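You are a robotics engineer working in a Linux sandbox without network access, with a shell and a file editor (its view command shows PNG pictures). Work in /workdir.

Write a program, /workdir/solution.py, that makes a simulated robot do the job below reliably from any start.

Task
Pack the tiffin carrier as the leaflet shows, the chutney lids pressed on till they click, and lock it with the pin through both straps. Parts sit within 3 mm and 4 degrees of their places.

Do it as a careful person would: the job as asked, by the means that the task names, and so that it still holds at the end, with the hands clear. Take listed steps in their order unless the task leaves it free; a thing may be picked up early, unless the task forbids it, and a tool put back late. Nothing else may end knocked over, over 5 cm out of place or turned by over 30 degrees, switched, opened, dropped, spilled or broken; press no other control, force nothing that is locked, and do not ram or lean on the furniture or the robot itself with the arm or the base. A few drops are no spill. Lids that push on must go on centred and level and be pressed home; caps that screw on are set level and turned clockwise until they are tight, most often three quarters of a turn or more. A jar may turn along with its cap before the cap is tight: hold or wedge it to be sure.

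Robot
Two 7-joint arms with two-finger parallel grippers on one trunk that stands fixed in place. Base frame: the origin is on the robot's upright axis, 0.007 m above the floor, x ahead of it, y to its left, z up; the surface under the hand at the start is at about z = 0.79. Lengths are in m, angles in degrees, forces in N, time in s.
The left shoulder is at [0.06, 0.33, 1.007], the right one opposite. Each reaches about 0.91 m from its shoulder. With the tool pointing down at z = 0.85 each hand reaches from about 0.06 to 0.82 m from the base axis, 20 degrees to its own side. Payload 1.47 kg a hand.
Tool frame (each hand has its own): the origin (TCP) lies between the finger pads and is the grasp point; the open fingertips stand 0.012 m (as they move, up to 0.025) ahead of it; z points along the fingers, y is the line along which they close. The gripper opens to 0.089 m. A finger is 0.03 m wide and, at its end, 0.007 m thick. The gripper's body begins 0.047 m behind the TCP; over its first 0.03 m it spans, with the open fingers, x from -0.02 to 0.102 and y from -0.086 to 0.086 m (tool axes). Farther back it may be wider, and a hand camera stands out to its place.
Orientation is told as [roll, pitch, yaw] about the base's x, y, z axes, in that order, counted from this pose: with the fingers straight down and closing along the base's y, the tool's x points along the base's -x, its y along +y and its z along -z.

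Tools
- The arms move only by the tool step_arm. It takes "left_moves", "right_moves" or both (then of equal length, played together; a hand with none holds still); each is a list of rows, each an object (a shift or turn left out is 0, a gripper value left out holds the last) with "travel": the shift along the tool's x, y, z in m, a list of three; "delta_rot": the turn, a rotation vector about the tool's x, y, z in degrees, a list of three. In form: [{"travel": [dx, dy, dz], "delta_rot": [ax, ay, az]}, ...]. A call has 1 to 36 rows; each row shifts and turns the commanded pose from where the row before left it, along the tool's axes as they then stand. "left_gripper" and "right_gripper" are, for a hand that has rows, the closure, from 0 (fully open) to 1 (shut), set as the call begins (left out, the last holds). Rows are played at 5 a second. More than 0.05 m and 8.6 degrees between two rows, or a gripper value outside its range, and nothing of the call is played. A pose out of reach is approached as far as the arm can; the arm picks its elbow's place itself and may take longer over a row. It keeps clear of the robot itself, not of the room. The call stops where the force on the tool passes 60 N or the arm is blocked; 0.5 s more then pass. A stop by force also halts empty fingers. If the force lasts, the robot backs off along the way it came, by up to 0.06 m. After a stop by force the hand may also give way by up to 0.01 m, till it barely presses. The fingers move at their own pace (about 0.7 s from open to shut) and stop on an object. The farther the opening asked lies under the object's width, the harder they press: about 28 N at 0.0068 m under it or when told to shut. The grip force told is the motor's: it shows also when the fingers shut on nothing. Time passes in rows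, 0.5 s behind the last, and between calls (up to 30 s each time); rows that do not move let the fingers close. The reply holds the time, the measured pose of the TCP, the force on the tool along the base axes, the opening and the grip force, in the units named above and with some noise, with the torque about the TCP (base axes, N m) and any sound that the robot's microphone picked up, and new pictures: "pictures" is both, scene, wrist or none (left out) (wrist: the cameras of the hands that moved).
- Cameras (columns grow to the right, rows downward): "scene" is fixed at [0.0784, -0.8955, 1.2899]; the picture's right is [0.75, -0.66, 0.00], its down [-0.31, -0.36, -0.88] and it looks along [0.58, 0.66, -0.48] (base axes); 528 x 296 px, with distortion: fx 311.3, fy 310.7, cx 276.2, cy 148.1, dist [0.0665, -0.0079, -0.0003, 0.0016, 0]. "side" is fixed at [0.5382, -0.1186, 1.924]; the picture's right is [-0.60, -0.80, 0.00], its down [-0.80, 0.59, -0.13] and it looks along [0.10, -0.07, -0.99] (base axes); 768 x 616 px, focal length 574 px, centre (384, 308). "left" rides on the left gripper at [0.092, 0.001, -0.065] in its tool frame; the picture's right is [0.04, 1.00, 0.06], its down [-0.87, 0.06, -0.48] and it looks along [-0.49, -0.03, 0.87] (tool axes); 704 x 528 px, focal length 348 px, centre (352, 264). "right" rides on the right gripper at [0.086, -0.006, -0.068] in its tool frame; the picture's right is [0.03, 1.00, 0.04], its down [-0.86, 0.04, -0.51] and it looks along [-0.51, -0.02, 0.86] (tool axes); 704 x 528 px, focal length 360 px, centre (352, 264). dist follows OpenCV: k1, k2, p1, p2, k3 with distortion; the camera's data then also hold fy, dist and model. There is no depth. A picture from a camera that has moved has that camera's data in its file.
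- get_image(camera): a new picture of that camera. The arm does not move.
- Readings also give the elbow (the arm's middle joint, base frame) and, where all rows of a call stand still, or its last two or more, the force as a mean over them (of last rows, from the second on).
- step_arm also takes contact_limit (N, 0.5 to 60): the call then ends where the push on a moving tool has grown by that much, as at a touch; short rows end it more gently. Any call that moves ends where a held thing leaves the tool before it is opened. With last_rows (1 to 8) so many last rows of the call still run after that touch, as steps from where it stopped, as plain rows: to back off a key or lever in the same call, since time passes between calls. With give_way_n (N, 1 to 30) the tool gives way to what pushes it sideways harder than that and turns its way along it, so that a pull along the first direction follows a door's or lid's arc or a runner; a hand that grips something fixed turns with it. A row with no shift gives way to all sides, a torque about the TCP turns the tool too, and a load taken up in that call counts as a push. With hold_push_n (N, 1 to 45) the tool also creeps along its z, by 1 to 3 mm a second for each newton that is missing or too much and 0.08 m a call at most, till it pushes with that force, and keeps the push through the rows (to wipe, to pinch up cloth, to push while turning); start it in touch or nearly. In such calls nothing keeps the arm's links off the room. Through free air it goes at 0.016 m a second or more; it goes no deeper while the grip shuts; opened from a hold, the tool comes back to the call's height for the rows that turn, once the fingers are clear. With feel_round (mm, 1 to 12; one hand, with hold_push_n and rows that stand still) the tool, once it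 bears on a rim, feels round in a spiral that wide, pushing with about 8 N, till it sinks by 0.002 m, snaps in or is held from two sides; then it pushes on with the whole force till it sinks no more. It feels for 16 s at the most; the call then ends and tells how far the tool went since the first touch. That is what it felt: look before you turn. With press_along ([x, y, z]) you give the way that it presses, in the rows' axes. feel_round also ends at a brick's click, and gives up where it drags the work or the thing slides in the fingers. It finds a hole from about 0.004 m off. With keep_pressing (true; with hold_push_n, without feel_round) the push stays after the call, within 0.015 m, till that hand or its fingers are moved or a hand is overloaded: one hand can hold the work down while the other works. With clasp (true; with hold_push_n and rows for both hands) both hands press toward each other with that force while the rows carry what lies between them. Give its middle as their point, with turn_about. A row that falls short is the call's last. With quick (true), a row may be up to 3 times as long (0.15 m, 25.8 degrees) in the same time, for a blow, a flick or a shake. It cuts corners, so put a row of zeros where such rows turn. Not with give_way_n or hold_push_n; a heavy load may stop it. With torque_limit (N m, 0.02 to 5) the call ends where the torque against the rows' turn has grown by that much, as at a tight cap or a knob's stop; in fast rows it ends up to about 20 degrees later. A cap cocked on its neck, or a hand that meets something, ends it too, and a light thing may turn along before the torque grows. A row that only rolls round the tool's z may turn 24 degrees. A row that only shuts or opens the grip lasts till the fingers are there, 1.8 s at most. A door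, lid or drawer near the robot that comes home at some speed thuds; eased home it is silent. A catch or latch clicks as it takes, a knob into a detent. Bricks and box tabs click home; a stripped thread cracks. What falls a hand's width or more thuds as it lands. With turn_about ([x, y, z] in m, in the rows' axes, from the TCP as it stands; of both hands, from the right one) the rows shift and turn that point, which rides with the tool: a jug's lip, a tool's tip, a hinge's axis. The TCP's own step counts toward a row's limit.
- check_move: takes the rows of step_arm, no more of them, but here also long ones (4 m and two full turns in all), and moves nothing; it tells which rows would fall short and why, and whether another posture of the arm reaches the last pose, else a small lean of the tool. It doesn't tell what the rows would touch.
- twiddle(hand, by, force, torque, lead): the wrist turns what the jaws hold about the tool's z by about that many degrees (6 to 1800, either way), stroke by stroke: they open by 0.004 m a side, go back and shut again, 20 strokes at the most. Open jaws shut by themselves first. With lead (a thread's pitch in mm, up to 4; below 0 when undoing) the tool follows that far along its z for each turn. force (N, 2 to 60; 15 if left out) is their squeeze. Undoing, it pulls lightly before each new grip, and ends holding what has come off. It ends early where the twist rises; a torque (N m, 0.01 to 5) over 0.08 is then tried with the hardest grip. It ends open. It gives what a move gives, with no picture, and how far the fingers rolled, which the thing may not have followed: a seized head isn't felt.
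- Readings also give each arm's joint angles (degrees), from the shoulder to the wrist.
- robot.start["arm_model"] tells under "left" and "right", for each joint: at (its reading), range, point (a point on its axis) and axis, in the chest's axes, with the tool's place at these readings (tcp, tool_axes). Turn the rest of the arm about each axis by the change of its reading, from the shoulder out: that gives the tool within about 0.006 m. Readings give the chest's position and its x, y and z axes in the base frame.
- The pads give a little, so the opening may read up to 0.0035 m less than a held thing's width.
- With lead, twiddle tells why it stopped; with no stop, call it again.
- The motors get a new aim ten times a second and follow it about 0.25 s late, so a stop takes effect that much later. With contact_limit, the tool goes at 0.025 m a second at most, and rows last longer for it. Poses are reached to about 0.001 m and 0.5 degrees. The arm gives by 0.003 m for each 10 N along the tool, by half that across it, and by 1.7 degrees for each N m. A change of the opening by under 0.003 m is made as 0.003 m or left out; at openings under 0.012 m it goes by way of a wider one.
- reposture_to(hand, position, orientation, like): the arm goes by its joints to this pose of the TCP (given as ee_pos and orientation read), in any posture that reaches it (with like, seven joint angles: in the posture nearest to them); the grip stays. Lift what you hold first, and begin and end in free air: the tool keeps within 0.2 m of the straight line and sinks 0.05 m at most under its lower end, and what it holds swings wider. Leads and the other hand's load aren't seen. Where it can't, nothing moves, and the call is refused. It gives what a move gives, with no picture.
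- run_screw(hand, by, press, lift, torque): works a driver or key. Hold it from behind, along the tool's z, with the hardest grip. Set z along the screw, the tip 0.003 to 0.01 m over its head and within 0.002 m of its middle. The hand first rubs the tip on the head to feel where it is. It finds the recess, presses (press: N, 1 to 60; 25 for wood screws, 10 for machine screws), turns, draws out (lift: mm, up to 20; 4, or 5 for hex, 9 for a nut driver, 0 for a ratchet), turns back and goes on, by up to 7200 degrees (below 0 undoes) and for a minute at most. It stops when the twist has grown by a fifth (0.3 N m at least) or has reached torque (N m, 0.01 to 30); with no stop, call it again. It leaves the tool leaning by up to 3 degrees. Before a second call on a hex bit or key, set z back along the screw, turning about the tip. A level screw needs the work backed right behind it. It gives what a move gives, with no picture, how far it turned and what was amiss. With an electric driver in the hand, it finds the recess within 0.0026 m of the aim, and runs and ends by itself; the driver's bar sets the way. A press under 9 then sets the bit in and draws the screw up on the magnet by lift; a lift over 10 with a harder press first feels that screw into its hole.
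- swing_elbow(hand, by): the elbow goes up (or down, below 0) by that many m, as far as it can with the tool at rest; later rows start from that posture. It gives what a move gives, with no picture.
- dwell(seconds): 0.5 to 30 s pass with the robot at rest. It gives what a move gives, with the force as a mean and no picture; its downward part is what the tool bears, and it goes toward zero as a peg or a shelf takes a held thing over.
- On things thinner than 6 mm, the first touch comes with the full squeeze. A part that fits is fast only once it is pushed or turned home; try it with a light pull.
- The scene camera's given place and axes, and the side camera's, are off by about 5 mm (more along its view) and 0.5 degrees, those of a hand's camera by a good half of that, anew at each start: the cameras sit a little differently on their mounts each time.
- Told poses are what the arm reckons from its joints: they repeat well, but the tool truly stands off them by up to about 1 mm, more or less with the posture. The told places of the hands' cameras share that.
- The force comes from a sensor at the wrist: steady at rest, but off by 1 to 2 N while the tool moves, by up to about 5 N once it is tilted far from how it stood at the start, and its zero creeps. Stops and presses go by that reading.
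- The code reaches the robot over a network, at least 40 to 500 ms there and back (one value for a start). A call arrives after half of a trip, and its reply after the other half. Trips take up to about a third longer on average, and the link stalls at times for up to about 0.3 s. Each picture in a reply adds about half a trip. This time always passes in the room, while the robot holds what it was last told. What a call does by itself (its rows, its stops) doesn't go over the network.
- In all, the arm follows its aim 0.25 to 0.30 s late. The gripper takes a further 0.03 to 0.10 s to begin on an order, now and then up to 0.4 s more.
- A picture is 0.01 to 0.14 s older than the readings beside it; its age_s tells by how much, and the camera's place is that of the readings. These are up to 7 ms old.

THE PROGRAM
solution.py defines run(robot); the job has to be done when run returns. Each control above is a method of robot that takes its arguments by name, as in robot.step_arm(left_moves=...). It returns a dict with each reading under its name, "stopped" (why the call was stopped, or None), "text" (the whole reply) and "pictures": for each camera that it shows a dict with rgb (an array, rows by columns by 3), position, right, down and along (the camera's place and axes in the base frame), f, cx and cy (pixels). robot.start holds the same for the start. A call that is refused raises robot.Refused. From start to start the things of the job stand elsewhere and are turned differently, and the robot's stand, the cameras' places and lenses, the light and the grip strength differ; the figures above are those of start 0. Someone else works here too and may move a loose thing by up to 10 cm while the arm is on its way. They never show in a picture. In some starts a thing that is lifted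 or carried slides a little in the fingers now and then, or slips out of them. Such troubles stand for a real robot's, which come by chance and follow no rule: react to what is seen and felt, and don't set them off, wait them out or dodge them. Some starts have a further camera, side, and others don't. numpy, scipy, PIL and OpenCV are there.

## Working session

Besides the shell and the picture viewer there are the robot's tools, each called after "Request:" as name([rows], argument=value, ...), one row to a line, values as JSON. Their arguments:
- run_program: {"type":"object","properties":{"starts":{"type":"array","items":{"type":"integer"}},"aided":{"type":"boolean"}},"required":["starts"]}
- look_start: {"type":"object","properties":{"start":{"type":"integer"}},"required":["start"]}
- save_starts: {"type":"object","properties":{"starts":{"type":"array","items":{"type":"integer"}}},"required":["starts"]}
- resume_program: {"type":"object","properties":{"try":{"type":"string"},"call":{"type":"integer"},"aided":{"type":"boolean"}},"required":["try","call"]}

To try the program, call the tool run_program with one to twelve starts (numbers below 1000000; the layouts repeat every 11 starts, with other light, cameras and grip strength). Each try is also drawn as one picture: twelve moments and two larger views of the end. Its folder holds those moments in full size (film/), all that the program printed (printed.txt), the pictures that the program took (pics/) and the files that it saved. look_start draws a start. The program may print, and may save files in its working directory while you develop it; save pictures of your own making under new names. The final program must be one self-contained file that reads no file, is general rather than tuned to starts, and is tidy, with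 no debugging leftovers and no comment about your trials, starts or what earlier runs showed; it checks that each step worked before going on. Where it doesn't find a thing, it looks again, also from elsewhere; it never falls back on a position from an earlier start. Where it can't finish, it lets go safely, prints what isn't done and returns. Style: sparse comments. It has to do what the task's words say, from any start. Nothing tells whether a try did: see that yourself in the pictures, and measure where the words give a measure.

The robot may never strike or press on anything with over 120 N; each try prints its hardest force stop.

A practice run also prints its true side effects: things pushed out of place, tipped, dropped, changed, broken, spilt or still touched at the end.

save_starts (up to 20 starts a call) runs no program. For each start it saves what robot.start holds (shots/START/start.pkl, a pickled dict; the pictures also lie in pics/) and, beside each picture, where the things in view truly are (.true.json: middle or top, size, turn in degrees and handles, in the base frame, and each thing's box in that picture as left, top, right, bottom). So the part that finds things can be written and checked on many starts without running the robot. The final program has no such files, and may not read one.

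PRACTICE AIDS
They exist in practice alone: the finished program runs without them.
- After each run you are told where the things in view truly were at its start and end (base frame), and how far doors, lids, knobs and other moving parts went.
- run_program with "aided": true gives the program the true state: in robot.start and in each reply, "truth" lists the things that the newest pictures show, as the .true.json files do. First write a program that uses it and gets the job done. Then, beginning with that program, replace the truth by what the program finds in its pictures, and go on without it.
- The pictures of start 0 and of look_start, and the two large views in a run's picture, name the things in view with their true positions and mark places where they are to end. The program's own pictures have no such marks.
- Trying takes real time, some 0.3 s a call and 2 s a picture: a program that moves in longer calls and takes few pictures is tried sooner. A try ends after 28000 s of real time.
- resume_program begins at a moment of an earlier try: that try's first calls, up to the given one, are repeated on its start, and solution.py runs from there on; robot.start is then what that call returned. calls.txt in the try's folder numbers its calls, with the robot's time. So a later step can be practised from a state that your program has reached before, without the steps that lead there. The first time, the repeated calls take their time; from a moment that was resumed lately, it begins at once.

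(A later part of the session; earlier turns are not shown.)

```bash
cd /workdir && cat src/c_things.py src/d_arm.py
```

```text
# Outlines of the round parts: (radius, height) in mm at scale 1.
PROFILE = {
    'ring': [(59, 0)],
    'tin': [(59.45, 44.3)],
    'lid': [(59.45, 5)],
    'frame': [(59.15, 7.2)],
    'pot': [(20.9, 23.9)],
    'cap': [(24.4, 0.7), (24.6, 8), (24.35, 10.1)],
    'dish': [(81.7, 17.8)],
    'idli': [(20.5, 4.2), (22, 9.3), (21.85, 12.1), (20.5, 13.8)],
}
STRAP_IN, STRAP_OUT, STRAP_HALF, STRAP_TOP = 61, 64, 11.3, 110.3
HOLE_HEIGHT = 98
HANDLE_HEIGHT, CAP_TOP = 39.5, 10.7
PIN_HEAD, PIN_TIP = 13, 158
LEAF = 3.7
# The edges of a wide open finger as the hand's camera sees them: from, to and outward, in the tool frame.
FINGER_EDGES = np.array([((15.45, 51.85, -3), (15.45, 51.85, 9), (1, 1, 0)), ((14.9, 47.8, 10.4), (14.9, 50.5, 10.4), (1, 0, 1)),
                         ((-12, 44.25, 10.15), (11, 44.25, 10.15), (0, -1, 1)),
                         ((-14.75, 44.65, -22), (-14.75, 44.65, 7), (-1, -1, 0))])
# The room that they take: rings (inner radius, outer radius, top) and boxes (from x, to x, half width, top).
RINGS = {
    'tin': [(56, 59, 44.5), (51, 59, 7.5)],
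    'lid': [(-59, 59, 6), (-35, 35, 10)],
    'frame': [(-59, 59, 7.2)],
    'pot': [(-21.5, 21.5, 24)],
    'cap': [(-25, 25, 10.7)],
    'dish': [(66.5, 82, 7), (69.5, 82, 11), (72.5, 82, 19.3)],
    'idli': [(-22, 22, 15), (-17, 17, 19.7)],
}
BOXES = {
    'lid': [(-35, 35, 7, 46)],
    'frame': [(STRAP_IN, STRAP_OUT, STRAP_HALF, STRAP_TOP), (-STRAP_OUT, -STRAP_IN, STRAP_HALF, STRAP_TOP)],
    'pin': [(-PIN_TIP, 0, 3.5, 3.5), (-PIN_HEAD, PIN_HEAD, 7, 7)],
}


def lathe_outline(profile, eye):
    """The silhouette of a turned shape as points, tangents and outward directions."""
    r, z = np.transpose(profile)
    out = heading(np.arange(0, 360, np.clip(norm(eye - UP * z[0]) / r[0], 1.5, 5)))
    spread = (r - (out @ eye)[:, None]) / np.maximum(eye[2] - z, 1)
    k = spread.argmax(1)
    return out * r[k, None] + UP * z[k, None], np.cross(UP, out), out


def line_outline(a, b, out, count):
    points = a + (b - a) * ((np.arange(count) + 0.5) / count)[:, None]
    return points, np.tile(b - a, (count, 1)), np.tile(out, (count, 1))


def rod_outlines(a, b, radius, eye, count):
    out = unit(np.cross(b - a, eye - a))
    return [line_outline(a + k * radius * out, b + k * radius * out, k * out, count) for k in (-1, 1)]


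def box_outlines(box, eye, spacing):
    """The edges of an upright box that are seen against the background, its foot left out."""
    lines = []
    for axis, i, j in itertools.product(range(3), (0, 1), (0, 1)):
        u, v = (axis + 1) % 3, (axis + 2) % 3
        ends, out = np.array(box, float), np.zeros(3)
        ends[:, u], ends[:, v], out[u], out[v] = box[i][u], box[j][v], 2 * i - 1, 2 * j - 1
        facing = (eye - ends[0]) * out > 0
        if facing[u] != facing[v] and out[2] >= 0:
            lines.append(line_outline(*ends, out, 1 + int(norm(ends[1] - ends[0]) / spacing)))
    return lines


def hull_of(kind):
    """Points all round a part, in its own axes."""
    points = [heading(np.arange(0, 360, 15)) * r + UP * z for _, r, top in RINGS.get(kind, []) for z in (0, top)]
    for a, b, half, top in BOXES.get(kind, []):
        low = -top if kind == 'pin' else 0
        points.append(list(itertools.product(np.linspace(a, b, 2 + (b - a) // 15), (-half, half), (low, top / 2, top))))
    return np.concatenate(points + [np.zeros((1, 3))])


def outside(a, b):
    return np.hypot(np.maximum(a, 0), np.maximum(b, 0)) + np.minimum(np.maximum(a, b), 0)


def joined(lines):
    return [np.concatenate(part) for part in zip(*lines)]


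class Thing:
    """A part with its pose: p is the middle of its foot."""

    def __init__(self, kind, p, scale, yaw=0.0, cue='solid'):
        self.kind, self.p, self.scale, self.cue = kind, np.array(p, float), scale, cue
        self.R = turn(UP * yaw)
        self.name = cue + ' pot' if kind == 'pot' else kind
        self.filled, self.packed = 0.0, False
        self.hull = hull_of(kind) * scale * MM

    @property
    def yaw(self):
        return bearing(self.R[:, 0])

    def world(self, points):
        return self.p + np.asarray(points, float) @ self.R.T * self.scale * MM

    def local(self, points):
        return (points - self.p) @ self.R / (self.scale * MM)

    def outline_points(self):
        return self.hull @ self.R.T + self.p

    def distance(self, points):
        """From points to the thing, taken as solid all the way down."""
        x, y, z = np.moveaxis(self.local(points), -1, 0)
        r = np.hypot(x, y)
        pieces = [(np.maximum(a - r, r - b), z - top) for a, b, top in RINGS.get(self.kind, [])]
        pieces += [(outside(np.maximum(a - x, x - b), abs(y) - half), z - top) for a, b, half, top in BOXES.get(self.kind, [])]
        return np.min([outside(*piece) for piece in pieces], 0) * self.scale * MM

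    def footprint_distance(self, points):
        if self.kind == 'pin':
            return self.distance(points)
        return norm((points - self.p) * FLAT) - norm(self.hull * FLAT).max()

    def outlines(self, view):
        eye = self.local(view.eye)
        if self.kind == 'fingers':
            return [(joined([line_outline(*edge * [1, side, 1], 8) for edge in FINGER_EDGES for side in (-1, 1)]), 'dim')]
        if self.kind == 'pin':
            head = rod_outlines(-X * PIN_HEAD, X * PIN_HEAD, 6.5, eye, 14)
            end = X * PIN_HEAD + UP * 6 * np.sign(PIN_HEAD - eye[0])
            head.append(line_outline(end - 2 * Y, end + 2 * Y, X, 8))
            shaft = rod_outlines(-X * 18, X * (12 - PIN_TIP), 2.7 if self.cue == 'solid' else 3.2, eye, 40)
            return [(joined(head), 'dark'), (joined(shaft), self.cue)]
        parts = [(lathe_outline(PROFILE[self.kind], eye), self.cue)]
        if self.kind == 'tin' and self.cue == 'any':
            outer, inner, floor = (lathe_outline([ring], eye) for ring in ((59, 45), (56, 45), (52.5, 4)))
            open_to_view = norm((floor[0] + (eye - floor[0]) * 41 / (eye[2] - 4)) * FLAT) < 55
            parts = [(joined([outer, inner, [part[open_to_view] for part in floor]]), 'any')]
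        if self.kind == 'lid':
            ends = [UP * HANDLE_HEIGHT + k * X * 19 for k in (-1, 1)]
            parts.append((joined(rod_outlines(*ends, 6.5, eye, 14)), 'dark'))
        if self.kind == 'frame':
            straps = [line for a, b, half, top in BOXES['frame']
                      for line in box_outlines([[a, -half, max(25, self.filled + 2)], [b, half, top]], eye, 2)]
            # Only their inner faces can be told from the table by colour; the outer ones mirror it.
            parts = parts * (not self.filled) + [(joined(straps), 'solid' if self.filled and norm(eye[:2]) < 60 else 'any')]
        return parts

    def traced(self, view):
        """Each outline as points, their normals in the picture, the px per m across them, and its cue."""
        for (points, tangent, out), cue in self.outlines(view):
            points = self.world(points)
            across = unit(np.cross(tangent @ self.R.T, points - view.eye))
            across *= np.sign(np.sum(across * (out @ self.R.T), 1))[:, None]
            normal = across @ view.axes[:, :2]
            gain = view.f / np.maximum((points - view.eye) @ view.axes[:, 2], 0.01) / np.maximum(norm(normal), 0.01)
            yield points, unit(normal), across * gain[:, None], cue

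    def contrast(self, views, shifts=np.zeros((1, 3)), which=slice(None)):
        """How well the outlines match the views with the thing shifted by each of these."""
        total, count = 0.0, 0.0
        for view in views:
            for points, normal, gain, cue in list(self.traced(view))[which]:
                uv, gap = view.project(points + shifts[:, None]), normal * np.maximum(1.8, 1.3 * MM * norm(gain))[:, None]
                seen = sample(view.clear, uv) > 0.99
                total, count = total + np.sum(seen * view.differ(uv - gap, uv + gap, cue), 1), count + seen.sum(1)
        return total / np.maximum(count, 35)

    def seek(self, views, span, reluctance=3):
        """Jumps to the best match within `span` mm, sideways."""
        shifts = Grid(1.5 * MM, [-span * MM] * 2, [span * MM] * 2).points(0).reshape(-1, 3)
        shifts = shifts[norm(shifts) <= span * MM]
        self.p = self.p + shifts[np.argmax(self.contrast(views, shifts) - reluctance * norm(shifts))]

    def spin(self, views, yaws):
        """Takes the turn at which its handle, straps or shaft match best; returns the match."""
        scores = []
        for yaw in yaws:
            self.R = turn(UP * yaw)
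            scores.append(self.contrast(views, which=slice(-1, None))[0])
        self.R = turn(UP * yaws[np.argmax(scores)])
        return max(scores)

    def measure(self, view, reach):
        """Outline points in view, px per m across the outline, px to the edge found, its quality."""
        rows = [np.zeros((0, 8))]
        for points, normal, gain, cue in self.traced(view):
            uv = view.project(points)
            seen = (sample(view.clear, uv) > 0.99) | (self.kind == 'fingers')
            if seen.any():
                span = max(2.0, reach * np.median(norm(gain[seen])))
                rows.append(np.c_[(points[seen], gain[seen]) + view.edges(uv[seen], normal[seen], span, cue)])
        rows = np.concatenate(rows)
        return rows[:, :3], rows[:, 3:6], rows[:, 6], rows[:, 7]

    def fit(self, views, reach, shift=(20, 20, 0), twist=(0, 0, 0), about=None):
        """Fits the pose to the views and returns the share of the outline found.

        It may change by about `shift` mm and `twist` degrees, along the axes and round the point of `about`.
        """
        sigma, total = np.r_[np.multiply(shift, MM), np.radians(twist)] / 2, np.zeros(6)
        pivot, axes = about or (self.p, np.eye(3))
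        for span in np.r_[np.geomspace(reach, 1.2, 5), 1.2]:
            points, gain, offset, quality = map(np.concatenate, zip(*(self.measure(v, span * MM) for v in views)))
            if len(points) < 15:
                return 0.0
            step = robust_solve(np.c_[gain @ axes, np.cross(points - pivot, gain) @ axes], offset, quality, sigma, -total,
                                0.7 + span * MM * np.median(norm(gain)) / 3)
            spin, total = turn(np.degrees(axes @ step[3:])), total + step
            self.p, self.R = pivot + axes @ step[:3] + spin @ (self.p - pivot), spin @ self.R
            pivot = pivot + axes @ step[:3]
        return float(np.mean((quality > 0.25) & (abs(offset) < 1 + 0.4 * MM * norm(gain))))


def robust_solve(J, offset, quality, sigma, pull, tolerance):
    """Least squares with outliers damped; the prior draws the answer to `pull` within `sigma`."""
    x = np.zeros(len(sigma))
    A = J * sigma
    for width in np.geomspace(max(tolerance, 1.5 * np.median(abs(offset))), tolerance, 6):
        w = quality / (1 + ((offset - A @ x) / width) ** 2) ** 2
        x = np.linalg.solve(A.T @ (A * w[:, None]) + np.eye(len(x)), A.T @ (w * offset) + pull / np.maximum(sigma, 1e-12))
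    return x * sigma


def calibrate(views, rings):
    """Adjusts the rings and the cameras' errors till all the views agree, also with the open fingers in them."""
    lenses = list({id(v.lens): v.lens for v in views}.values())
    base = 9 * len(lenses)
    spread = np.r_[np.array([2.5, 2.5, 5]) * MM, [0.005] * 3, [MM] * 3] / 4
    sigma = np.r_[np.tile(spread, len(lenses)), np.tile([0.02, 0.02, 0.02, 0.2], len(rings))]
    for reach in (14, 9, 5, 3, 2, 1.5):
        rows = []
        for view in views:
            fingers = Thing('fingers', view.p, 1)
            fingers.R = view.R
            for k, thing in enumerate(rings + [fingers] * (view.width > OPEN - 0.5 * MM and reach < 4)):
                points, gain, offset, quality = thing.measure(view, reach * MM)
                J, i = np.zeros((len(points), len(sigma))), 9 * lenses.index(view.lens)
                J[:, i:i + 6] = -np.c_[gain @ view.axes, np.cross(points - view.eye, gain) @ view.axes]
                if thing is not fingers:
                    J[:, i + 6:i + 9] = -gain
                    J[:, base + 4 * k:base + 4 * k + 4] = np.c_[gain, np.sum(gain * (points - thing.p), 1) / thing.scale]
                rows.append(np.c_[J, offset, quality])
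        rows = np.concatenate(rows)
        pull = np.r_[-np.concatenate([lens.error for lens in lenses]), np.zeros(4 * len(rings))]
        step = robust_solve(rows[:, :-2], rows[:, -2], rows[:, -1], sigma, pull, 0.7 + reach / 4)
        for lens, change in zip(lenses, step[:base].reshape(-1, 9)):
            lens.error += change
        for ring, change in zip(rings, step[base:].reshape(-1, 4)):
            ring.p, ring.scale = ring.p + change[:3], ring.scale + change[3]
        for view in views:
            view.refresh()


class Snag(Exception):
    """A step did not go as planned; it may be tried again after a fresh look."""


def facing_and_tilt(R):
    tilt = swing(-UP, R[:, 2])
    return bearing(turn(-tilt) @ R[:, 0]), tilt


class Arm:
    def __init__(self, robot, readings, name):
        self.robot, self.readings, self.name = robot, readings, name
        self.side = 1 if name == 'left' else -1
        self.shoulder = np.array(readings['chest position']) + [0.06, 0.33 * self.side, 0]
        self.lens = Lens()
        self.load, self.hold, self.gripped, self.origin = None, None, None, None
        self.heard = ''
        self.view = None
        self.aim = self.p, self.R

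    @property
    def p(self):
        return self.readings[self.name + '_ee_pos'] + self.lens.error[6:]

    @property
    def R(self):
        return Rotation.from_euler('xyz', self.readings[self.name + '_orientation'], degrees=True).as_matrix() @ DOWN

    @property
    def width(self):
        return self.readings[self.name + '_gripper_width']

    @property
    def squeeze(self):
        return self.readings[self.name + '_grasp_force']

    @property
    def force(self):
        return np.array(self.readings.get(self.name + '_mean force') or self.readings[self.name + '_wrist_force'], float)

    @property
    def moment(self):
        return np.array(self.readings[self.name + '_moment'], float)

    @property
    def holding(self):
        return bool(self.load) and self.width > 0.5 * self.gripped[0] and self.squeeze > 0.3 * self.gripped[1]

    @property
    def wound(self):
        """How far the shoulder has turned away from the plain, elbow-up posture."""
        return abs(self.readings[self.name + '_joint angles'][0] + self.side * self.azimuth(self.p, self.R))

    @property
    def clicked(self):
        return 'snap' in self.heard or 'click' in self.heard

    def slack(self, p, R):
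        """How far a pose lies inside the arm's reach."""
        wrist = p - 0.247 * R[:, 2] - self.shoulder
        along = wrist @ R[:, 2]
        return 0.649 - np.hypot(along, np.sqrt(np.maximum(norm(wrist) ** 2 - along ** 2, 0)) - 0.076)

    def azimuth(self, p, R):
        return bearing(p - 0.247 * R[:, 2] - self.shoulder)

    def twist(self, p, R):
        """The turn of the last joint from its middle; it cannot pass 180."""
        return wrap(facing_and_tilt(R)[0] - self.azimuth(p, R))

    def within_reach(self, p, R):
        for _ in range(40):
            short = 0.008 - self.slack(p, R)
            if short < 0.5 * MM:
                break
            p = p - short * heading(self.azimuth(p, R))
        return p

    def line(self, start, goal, step=0.04, angle=8.0):
        """Poses along a straight line, turning the way that the last joint allows."""
        (a, b), tilts = ([self.azimuth(*e) + self.twist(*e) for e in (start, goal)],
                         [facing_and_tilt(e[1])[1] for e in (start, goal)])
        sweep = 1.1 * abs(b - a) + norm(tilts[1] - tilts[0])
        count = max(1, math.ceil(norm(goal[0] - start[0]) / step), math.ceil(sweep / angle))
        return [(start[0] + (goal[0] - start[0]) * f, turn(tilts[0] + (tilts[1] - tilts[0]) * f) @ hand_axes(a + (b - a) * f))
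                for f in np.arange(1, count + 1) / count]

    def note(self, reply):
        self.readings.pop(self.name + '_mean force', None)
        self.readings.update(reply)
        self.heard += str(reply.get('heard') or '')
        if self.load:
            self.load.p, self.load.R = self.p + self.R @ self.hold[0], self.R @ self.hold[1]

    def take(self, thing):
        """From now on the thing rides with the tool, as it stands now."""
        if thing is not self.load:
            self.gripped, self.origin = (self.width, self.squeeze), (thing.p, thing.R)
        self.load, self.hold = thing, (self.R.T @ (thing.p - self.p), self.R.T @ thing.R)

    def putting(self, p, R, rise=0.0):
        """The tool pose that puts the load at this pose, or `rise` above it."""
        axes = R @ self.hold[1].T
        return p - axes @ self.hold[0] + UP * rise, axes

    def play(self, poses, width=None, rest=0, pressing=False, **options):
        """Moves through the poses; returns why it stopped early, or None."""
        (p, R), rows, stopped = self.aim, [], None
        for p1, R1 in poses:
            count = max(1, math.ceil(norm(p1 - p) / 0.049), math.ceil(norm(turn_of(R.T @ R1)) / 8.5))
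            shift, spin = (p1 - p) / count, turn_of(R.T @ R1) / count
            for _ in range(count):
                rows.append({'travel': (R.T @ shift).tolist(), 'delta_rot': spin.tolist()})
                p, R = p + shift, R @ turn(spin)
        rows += [{'travel': [0, 0, 0]}] * rest
        if width is not None:
            options[self.name + '_gripper'] = float(np.clip(1 - width / OPEN, 0, 1))
        while rows and not stopped:
            self.note(self.robot.step_arm(**{self.name + '_moves': rows[:36]}, **options))
            rows, stopped = rows[36:], self.readings['stopped']
        # Rows add to the pose last commanded, which the readings only hint at.
        trust = min(0.25 + 4 * norm(p - self.aim[0]), 0.8) if norm(self.p - p) < 3 * MM else 1
        trust = 1 if stopped else 0 if pressing else trust
        self.aim = p + trust * (self.p - p), turn(trust * turn_of(self.R @ R.T)) @ R
        if self.load and not self.holding:
            # The fingers may yet close on it again.
            self.note(self.robot.dwell(seconds=1.5))
            raise Snag('the %s slipped in the fingers' % self.load.kind)
        if poses and 'left the tool' in (stopped or ''):
            gaps = [norm(p - self.p) + norm(turn_of(R @ self.R.T)) / 300 for p, R in poses]
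            return self.play(poses[np.argmin(gaps):], width, rest, pressing, **options)
        return stopped

    def go(self, p, R=None, step=0.04, **options):
        return self.play(self.line(self.aim, (p, self.aim[1] if R is None else R), step), **options)

    def shift(self, by, **options):
        return self.go(self.aim[0] + by, **options)

    def grip(self, width):
        self.play([], width, rest=1)

    def look(self):
        self.play([], rest=1, pictures='wrist')
        self.view = View(self.readings['pictures'][self.name], self.lens, self.p, self.R, self.width)
        return self.view

    def chain(self, angles):
        """The tool's pose and the joints' points and axes at these joint angles."""
        model, chest = self.robot.start['arm_model'][self.name], self.robot.start['chest position']
        R, shift, points, axes = np.array(self.robot.start['chest axes'], float).T, np.array(chest, float), [], []
        for point, axis, change in zip(np.array(model['point']), unit(np.array(model['axis'])), angles - model['at']):
            points.append(R @ point + shift)
            axes.append(R @ axis)
            R = R @ turn(axis * change)
            shift = points[-1] - R @ point
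        return R @ model['tcp'] + shift, R @ np.transpose(model['tool_axes']), np.array(points), np.array(axes)

    def unwind(self, p, R):
        """Goes to a pose with the elbow up and the last joint near its middle."""
        angles = np.array([-self.side * self.azimuth(p, R), 0, 0, 90, 0, 70, 0])
        for _ in range(80):
            p1, R1, points, axes = self.chain(angles)
            J = np.vstack([np.cross(axes, p1 - points).T, 0.3 * axes.T])
            miss = np.r_[p - p1, 0.3 * np.radians(turn_of(R @ R1.T))]
            change = np.degrees(J.T @ np.linalg.solve(J @ J.T + 1e-4 * np.eye(6), miss))
            angles += change / max(1, abs(change).max() / 10)
        orientation = Rotation.from_matrix(R @ DOWN).as_euler('xyz', degrees=True)
        self.note(self.robot.reposture_to(hand=self.name, position=p.tolist(), orientation=orientation.tolist(),
                                          like=angles.tolist()))
        self.aim = self.p, self.R
```

```bash
cd /workdir && cat src/b_view.py; cat /tmp/t.py; cat dev/common.py; cat dev/build.sh; cat dev/p.sh
```

```text
def warmth(rgb):
    return np.log((rgb[..., 0] + 8) / (rgb[..., 2] + 8))


def redness(rgb):
    return np.clip(np.log((rgb[..., 0] + 8) / (rgb[..., 1] + 8)) * 2.5 - 0.6, 0, 1)


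def greenness(rgb):
    over_blue = np.log((rgb[..., 1] + 8) / (rgb[..., 2] + 8))
    over_red = np.log((rgb[..., 1] + 8) / (rgb[..., 0] + 8))
    return np.clip(np.minimum(over_blue * 3 - 0.7, over_red * 8 + 1), 0, 1)


def sample(image, uv):
    flat = uv.reshape(-1, uv.shape[-2], 2).astype(np.float32)
    out = cv2.remap(image, flat[..., 0], flat[..., 1], cv2.INTER_LINEAR)
    return out.reshape(uv.shape[:-1] + image.shape[2:])


class Lens:
    """What is learnt about one hand camera: how the table looks in it and how far its told pose is off."""

    def __init__(self):
        # The shift and turn on its bracket, then the shift of the whole hand.
        self.error = np.zeros(9)
        self.table, self.light = -0.4, 105.0

    def learn_table(self, views):
        pixels = np.concatenate([v.rgb[::6, ::6].reshape(-1, 3) for v in views])
        bluish = (pixels[:, 2] > pixels[:, 0] + 6) & (pixels[:, 2] > 55) & (pixels[:, 0] < 150)
        if bluish.any():
            self.table, self.light = float(np.median(warmth(pixels[bluish]))), float(np.median(pixels[bluish, 2]))

    def solid(self, rgb):
        """1 where a colour is not the table's, its shadow's or its mirror image's."""
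        return np.clip((warmth(rgb) - self.table - 0.14) / 0.22, 0, 1)

    def dark(self, rgb):
        return np.clip((0.68 - np.maximum(rgb[..., 1], rgb[..., 2]) / self.light) / 0.25, 0, 1)


class View:
    def __init__(self, picture, lens, p, R, width):
        rgb = picture['rgb']
        self.f = picture['f']
        self.centre = np.array([picture['cx'], picture['cy']]) - 0.5
        if 'dist' in picture:
            K = np.array([[self.f, 0, self.centre[0]], [0, self.f, self.centre[1]], [0, 0, 1]])
            told = K + np.diag([0, picture['fy'] - self.f, 0])
            rgb = cv2.undistort(rgb, told, np.array(picture['dist'], float), None, K)
        self.rgb = cv2.GaussianBlur(rgb.astype(np.float32), (0, 0), 0.7)
        self.told_eye = np.array(picture['position'], float)
        self.told_axes = np.array([picture['right'], picture['down'], picture['along']], float).T
        self.lens, self.told_p, self.R, self.width = lens, p - lens.error[6:], R, width
        self.refresh()

    def refresh(self):
        shift, spin, offset = self.lens.error.reshape(3, 3)
        self.p, self.eye = self.told_p + offset, self.told_eye + self.told_axes @ shift + offset
        self.axes = self.told_axes @ turn(np.degrees(spin))
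        self.clear = np.zeros(self.rgb.shape[:2], np.float32)
        self.clear[2:-2, 2:-2] = 1
        for box in finger_boxes(self.width):
            self.paint(self.clear, corners(box) @ self.R.T + self.p, 0, 6 if self.lens.error.any() else 22)

    def project(self, points):
        local = (points - self.eye) @ self.axes
        return self.centre + self.f * local[..., :2] / np.maximum(local[..., 2:], 0.01)

    def ray(self, uv):
        uv = (np.asarray(uv, float) - self.centre) / self.f
        return np.concatenate([uv, np.ones_like(uv[..., :1])], -1) @ self.axes.T

    def lift(self, point, z):
        """Where the sight line through a point passes the height z."""
        return self.eye + (point - self.eye) * (z - self.eye[2]) / (point[..., 2:] - self.eye[2])

    def paint(self, image, points, value, grow=0):
        hull = cv2.convexHull(np.clip(self.project(points), -9000, 9000).round().astype(np.int32))
        cv2.fillConvexPoly(image, hull, value)
        if grow:
            cv2.polylines(image, [hull], True, value, 2 * grow)

    def hide(self, thing):
        self.paint(self.clear, thing.outline_points(), 0, 4)

    def cue(self, name):
        """The colour mix that falls across such an edge, and the test for its inner side."""
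        return {
            'solid': ((1, 0, -math.exp(self.lens.table - 0.1)), self.lens.solid),
            'red': ((1, -1.1, 0), redness),
            'green': ((0, 1, -1.1), greenness),
            'dark': ((0, -0.3, -0.7), lambda rgb: -1.7 * np.log(rgb[..., 2] + 6)),
            'on leaf': ((0, -0.25, 1), lambda rgb: (1 - greenness(rgb)) * (1 - self.lens.dark(rgb))),
        }[name]

    def differ(self, inner, outer, cue):
        a, b = sample(self.rgb, inner), sample(self.rgb, outer)
        if cue in ('any', 'bright'):
            return np.clip((norm(a - b) - 4) / 25, 0, 1)
        inside = self.cue(cue)[1]
        return np.clip(inside(a) - inside(b), -1, 1)

    def edges(self, uv, normal, reach, cue):
        """Along each normal, the offset of the best edge within reach and how good it is."""
        t = np.arange(-math.ceil(reach) - 4, math.ceil(reach) + 4.1, 0.5)
        rgb = sample(self.rgb, uv[:, None] + t[:, None] * normal[:, None])
        fall = -ndimage.gaussian_filter1d(rgb, 1.6, axis=1, order=1) * 2
        if cue in ('any', 'bright', 'dim'):
            strength, quality, clear = {'any': norm(fall) / 1.7, 'bright': fall.mean(-1), 'dim': -fall.mean(-1)}[cue], 1.0, 6
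        else:
            mix, inside = self.cue(cue)
            strength, level, clear = fall @ np.array(mix), inside(rgb), 1.5
            quality = np.clip(np.maximum(np.roll(level, 3, 1), np.roll(level, 6, 1)) - np.roll(level, -7, 1), 0, 1)
        before, after = np.roll(strength, 1, 1), np.roll(strength, -1, 1)
        peak = (strength > before) & (strength >= after) & (strength > 0.6) & (abs(t) <= reach)
        score = peak * quality * strength / (abs(strength) + clear)
        at = np.arange(len(uv)), np.argmax(score * np.exp(-0.6 * (t / reach) ** 2), 1)
        bend = np.minimum(before[at] - 2 * strength[at] + after[at], -1e-6)
        return t[at[1]] + np.clip(0.25 * (before[at] - after[at]) / bend, -0.5, 0.5), score[at]


class Grid:
    """A map of the space in front of the robot; rows run along x."""

    def __init__(self, cell, low=(0.2, -0.95), high=(1.2, 0.95)):
        self.cell, self.low = cell, np.array(low)
        self.xy = np.stack(np.meshgrid(*(np.arange(a, b, cell) for a, b in zip(low, high)), indexing='ij'), -1)

    def points(self, z):
        return np.concatenate([self.xy, np.full(self.xy.shape[:2] + (1,), z)], -1)

    def read(self, image, points):
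        index = np.clip(np.round((points[..., :2] - self.low) / self.cell), 0, np.array(image.shape) - 1).astype(int)
        return image[index[..., 0], index[..., 1]]


def disc_peaks(views, cue, radii, z, grid, least):
    """Level discs at height z in the views taken together, as (centre, radius, score), best first."""
    maps = np.zeros((3,) + grid.xy.shape[:2], np.float32)
    for view in views:
        uv = view.project(grid.points(z))
        level = cv2.GaussianBlur(sample(view.cue(cue)[1](view.rgb), uv), (0, 0), 0.9)
        seen = cv2.erode((sample(view.clear, uv) > 0.99).astype(np.float32), np.ones((3, 3)))
        maps += np.array([*np.gradient(level), np.ones_like(seen)]) * seen
    scores = []
    for r in np.array(radii) / grid.cell:
        dx, dy = np.mgrid[-int(r + 3):int(r + 4), -int(r + 3):int(r + 4)]
        ring = np.clip(1.3 - abs(np.hypot(dx, dy) - r), 0, 1)
        gx, gy, seen = (cv2.filter2D(m, -1, ring * k / ring.sum()) for m, k in zip(maps, (dx / r, dy / r, 1)))
        scores.append(-(gx + gy) / np.maximum(seen, 0.7) / 0.29)
    best, which = np.max(scores, 0), np.argmax(scores, 0)
    peaks = np.argwhere((best > least) & (best == cv2.dilate(best, np.ones((15, 15)))))
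    return sorted(((np.r_[grid.xy[i, j], z], radii[which[i, j]], best[i, j]) for i, j in peaks), key=lambda d: -d[2])


def rings_in(views, radii, z):
    """Level rings that several views agree on, as (centre, radius, support), best first."""
    found = [disc_peaks([v], 'solid', radii, z, Grid(2.5 * MM), 0.5) for v in views]
    guesses = []
    for a, b in itertools.combinations(range(len(views)), 2):
        for (ca, _, _), (cb, _, _) in itertools.product(found[a], found[b]):
            drift = views[a].lift(ca, z + 1) - views[b].lift(cb, z + 1) - (ca - cb)
            rise = -(ca - cb) @ drift / max(drift @ drift, 1e-9)
            if norm(drift) < 0.2 or abs(rise) > 0.25 or norm(ca - cb + rise * drift) > 0.02:
                continue
            centre = (views[a].lift(ca, z + rise) + views[b].lift(cb, z + rise)) / 2
            same = [((k, i), r * (1 - rise / (v.eye[2] - z)), score) for k, v in enumerate(views)
                    for i, (c, r, score) in enumerate(found[k]) if norm(v.lift(c, z + rise) - centre) < 0.012]
            radius = np.median([r for _, r, _ in same])
            same = [m for m in same if abs(m[1] - radius) < 1.5 * MM + 0.03 * radius]
            if len(same) > 1:
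                guesses.append((sum(m[2] for m in same), centre, radius, {m[0] for m in same}))
    rings, used = [], set()
    for support, centre, radius, members in sorted(guesses, key=lambda g: -g[0]):
        if not members & used and all(norm(centre - c) > 0.02 for c, _, _ in rings):
            used |= members
            rings.append((centre, radius, support))
    return rings
import sys,re; sys.argv=['x']; __name__='x'
exec(open('/workdir/dev/f.py').read())
ims=[]; CASES=[]
for run in ['015_start0','015_start2']+['016_start%d'%k for k in (5,6,7,8,9,10)]:
    F=fits_of(run); L=open(f'/workdir/runs/{run}/log.txt').read()
    n=re.findall(r'in_place \[\d+\] pin.*?down (v\d+)',L,re.S)[0]
    v=vload(run,n); T={u['name']:u for u in v.truth}
    s=F[-1][1].scale; u=T['tiffin frame']; fr=Thing('frame',np.r_[u['centre'][:2],u['foot_top_z'][0]],s,u['yaw']); fr.filled=90
    fr.fit([v],2,(4,4,0),(0,0,4))
    rel=(np.array(T['locking pin']['centre'])-T['tiffin frame']['centre'])@fr.R/fr.scale/MM
    CASES.append((run,v,fr,rel))
    xs=np.arange(-90,105,.25); ys=np.arange(-11,11,.25)
    P=np.stack(np.broadcast_arrays(xs[None],ys[:,None],95.8),-1)
    im=np.clip(sample(v.rgb,v.project(fr.world(P)))[...,::-1]*1.3,0,255).astype(np.uint8).copy()
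    for x in (rel[0]-85.5,rel[0]+59.5,rel[0]+85.5): im[:12,int((x+90)*4)]=(0,255,255); im[-12:,int((x+90)*4)]=(0,255,255)
    ims.append(im); print(run,n,round(fr.scale,3),(rel+[0,0,55.2]).round(1),np.round(np.array(T['locking pin']['size'])/fr.scale*1e3,1),fr.local(v.eye).round())
cv2.imwrite('/workdir/v/a.png',cv2.resize(np.vstack(ims),None,fx=1.5,fy=1.2))
import glob,pickle,sys,time
for _f in sorted(glob.glob('/workdir/src/[a-y]_*.py')): exec(compile(open(_f).read(),_f,'exec'))
np.set_printoptions(precision=4,suppress=True,linewidth=200)
def load(run,n): return pickle.load(open(f'/workdir/runs/{run}/{n}.pkl','rb'))
def views_of(run,pat,lenses):
    out=[]
    for f in sorted(glob.glob(f'/workdir/runs/{run}/{pat}.pkl')):
        d=pickle.load(open(f,'rb')); v=View(d,lenses[d['hand']],d['p'],d['R'],d['w']); v.name=f.split('/')[-1][:-4]; v.truth=d['truth']; v.hand=d['hand']; out.append(v)
    return out
def setup(run):
    lenses={'left':Lens(),'right':Lens()}
    S=views_of(run,'s_*',lenses)
    for l in lenses.values(): l.learn_table([v for v in S if v.lens is l])
    return lenses,S
def montage(ims,k=3,scale=.7,name='a'):
    ims=list(ims)
    while len(ims)%k: ims.append(ims[0]*0)
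    M=np.vstack([np.hstack(ims[i:i+k]) for i in range(0,len(ims),k)])
    cv2.imwrite(f'/workdir/v/{name}.png',cv2.resize(M,None,fx=scale,fy=scale,interpolation=cv2.INTER_AREA))
def bgr(v): return np.clip(v.rgb[...,::-1],0,255).astype(np.uint8).copy()
NAME={'tin':'tiffin tin','lid':'tiffin lid','frame':'tiffin frame','cap':'chutney pot lid','idli':'idli','pin':'locking pin'}
def calibrated(k):
    run=f'007_start{k}'; lenses,S=setup(run); T=load(run,'truth'); C=views_of(run,'c_*',lenses)
    fr=T['tiffin frame'][0]; z0=fr['foot_top_z'][0]; s=fr['size'][0]/.128
    tr=[(n,t) for n in ('tin','lid','frame') for t in T[NAME[n]]]
    rings=[Thing('ring',np.r_[t['centre'][:2],z0+s*MM*PROFILE[n][0][1]],s) for n,t in tr]
    calibrate(S+C,rings)
    s=np.mean([r.scale*59/PROFILE[n][0][0] for r,(n,t) in zip(rings,tr)])
    z0=np.mean([r.p[2]-s*MM*PROFILE[n][0][1] for r,(n,t) in zip(rings,tr)])
    return lenses,S,C,views_of(run,'h_*',lenses),T,z0,s
def draw(im,v,th,col=(0,255,255),zoom=1,org=(0,0)):
    for (P,_,_),cue in th.outlines(v):
        for u in v.project(th.world(P)): cv2.circle(im,tuple((((u-org+.5)*zoom-.5)*16).astype(int)),12,col,-1,cv2.LINE_AA,4)
    return im
def zoomed(v,ths,half=None,size=480):
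    uv=np.concatenate([v.project(th.world(P)) for th in ths for (P,_,_),_ in th.outlines(v)]); uv=np.clip(uv,0,[703,527])
    c=((uv.min(0)+uv.max(0))/2).round(); half=half or int((uv.max(0)-uv.min(0)).max()*.55+8)
    im=cv2.resize(cv2.getRectSubPix(bgr(v),(2*half,2*half),(c[0]-.5,c[1]-.5)),(size,size),interpolation=cv2.INTER_CUBIC)
    for th in ths: draw(im,v,th,(255,0,255),size/2/half,c-half)
    return im
def vload(run,n,lenses=None):
    d=load(run,n if isinstance(n,str) else 'v%03d'%n); d['rgb']=cv2.imdecode(d['rgb'],1)
    if lenses: lens=lenses[d['hand']]
    else: lens=Lens(); vars(lens).update(d['lens']); lens.error=np.r_[d['err'],0,0,0][:9]
    v=View(d,lens,d['p'],d['R'],d['w']); v.truth=d['truth']; v.hand=d['hand']; v.name=str(n); return v
def survey_views(k):
    lenses={'left':Lens(),'right':Lens()}
    S=[vload(f'008_start{k}',i,lenses) for i in range(8)]
    for l in lenses.values(): l.learn_table([v for v in S if v.lens is l])
    return lenses,S,load(f'007_start{k%11}','truth')
def state_of(run,n):
    d,lenses,done=load(run,'state%d'%n); sc=Scene(); th=d.pop('things'); d.pop('grid'); vars(sc).update(d)
    for t in th:
        T=Thing(t['kind'],t['p'],t['scale']); t.pop('hull'); vars(T).update(t); sc.things.append(T)
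    return sc
#!/bin/sh
cd /workdir; cat src/[a-h]_*.py dev/dbg.py dev/dbg2.py > solution.py; for l in "$@"; do echo "$l" >> solution.py; done; python -m pyflakes solution.py 2>/dev/null | head; python -m py_compile solution.py
#!/bin/sh
# p.sh RUN from to : compact pin log
/workdir/dev/g.sh $1 '===== the pin' zzzz 170 | grep -v "UNWIND\|\] l n\|^> watch_pin" | sed 's/ M \[[^]]*\]//; s/ err \[[^]]*\] [0-9.]*//; s/moved(tool)/mv/; s/ play.*frame/ frame/; s/ eye.*//' | awk '/^> slide/{s=$0; last=""; next} /^ \[[0-9]+\] r n/{ if (s!="") {last=$0; next} } { if (s!="") {print s " ->" last; s=""}; print }' | sed -n "$2,$3p"
```

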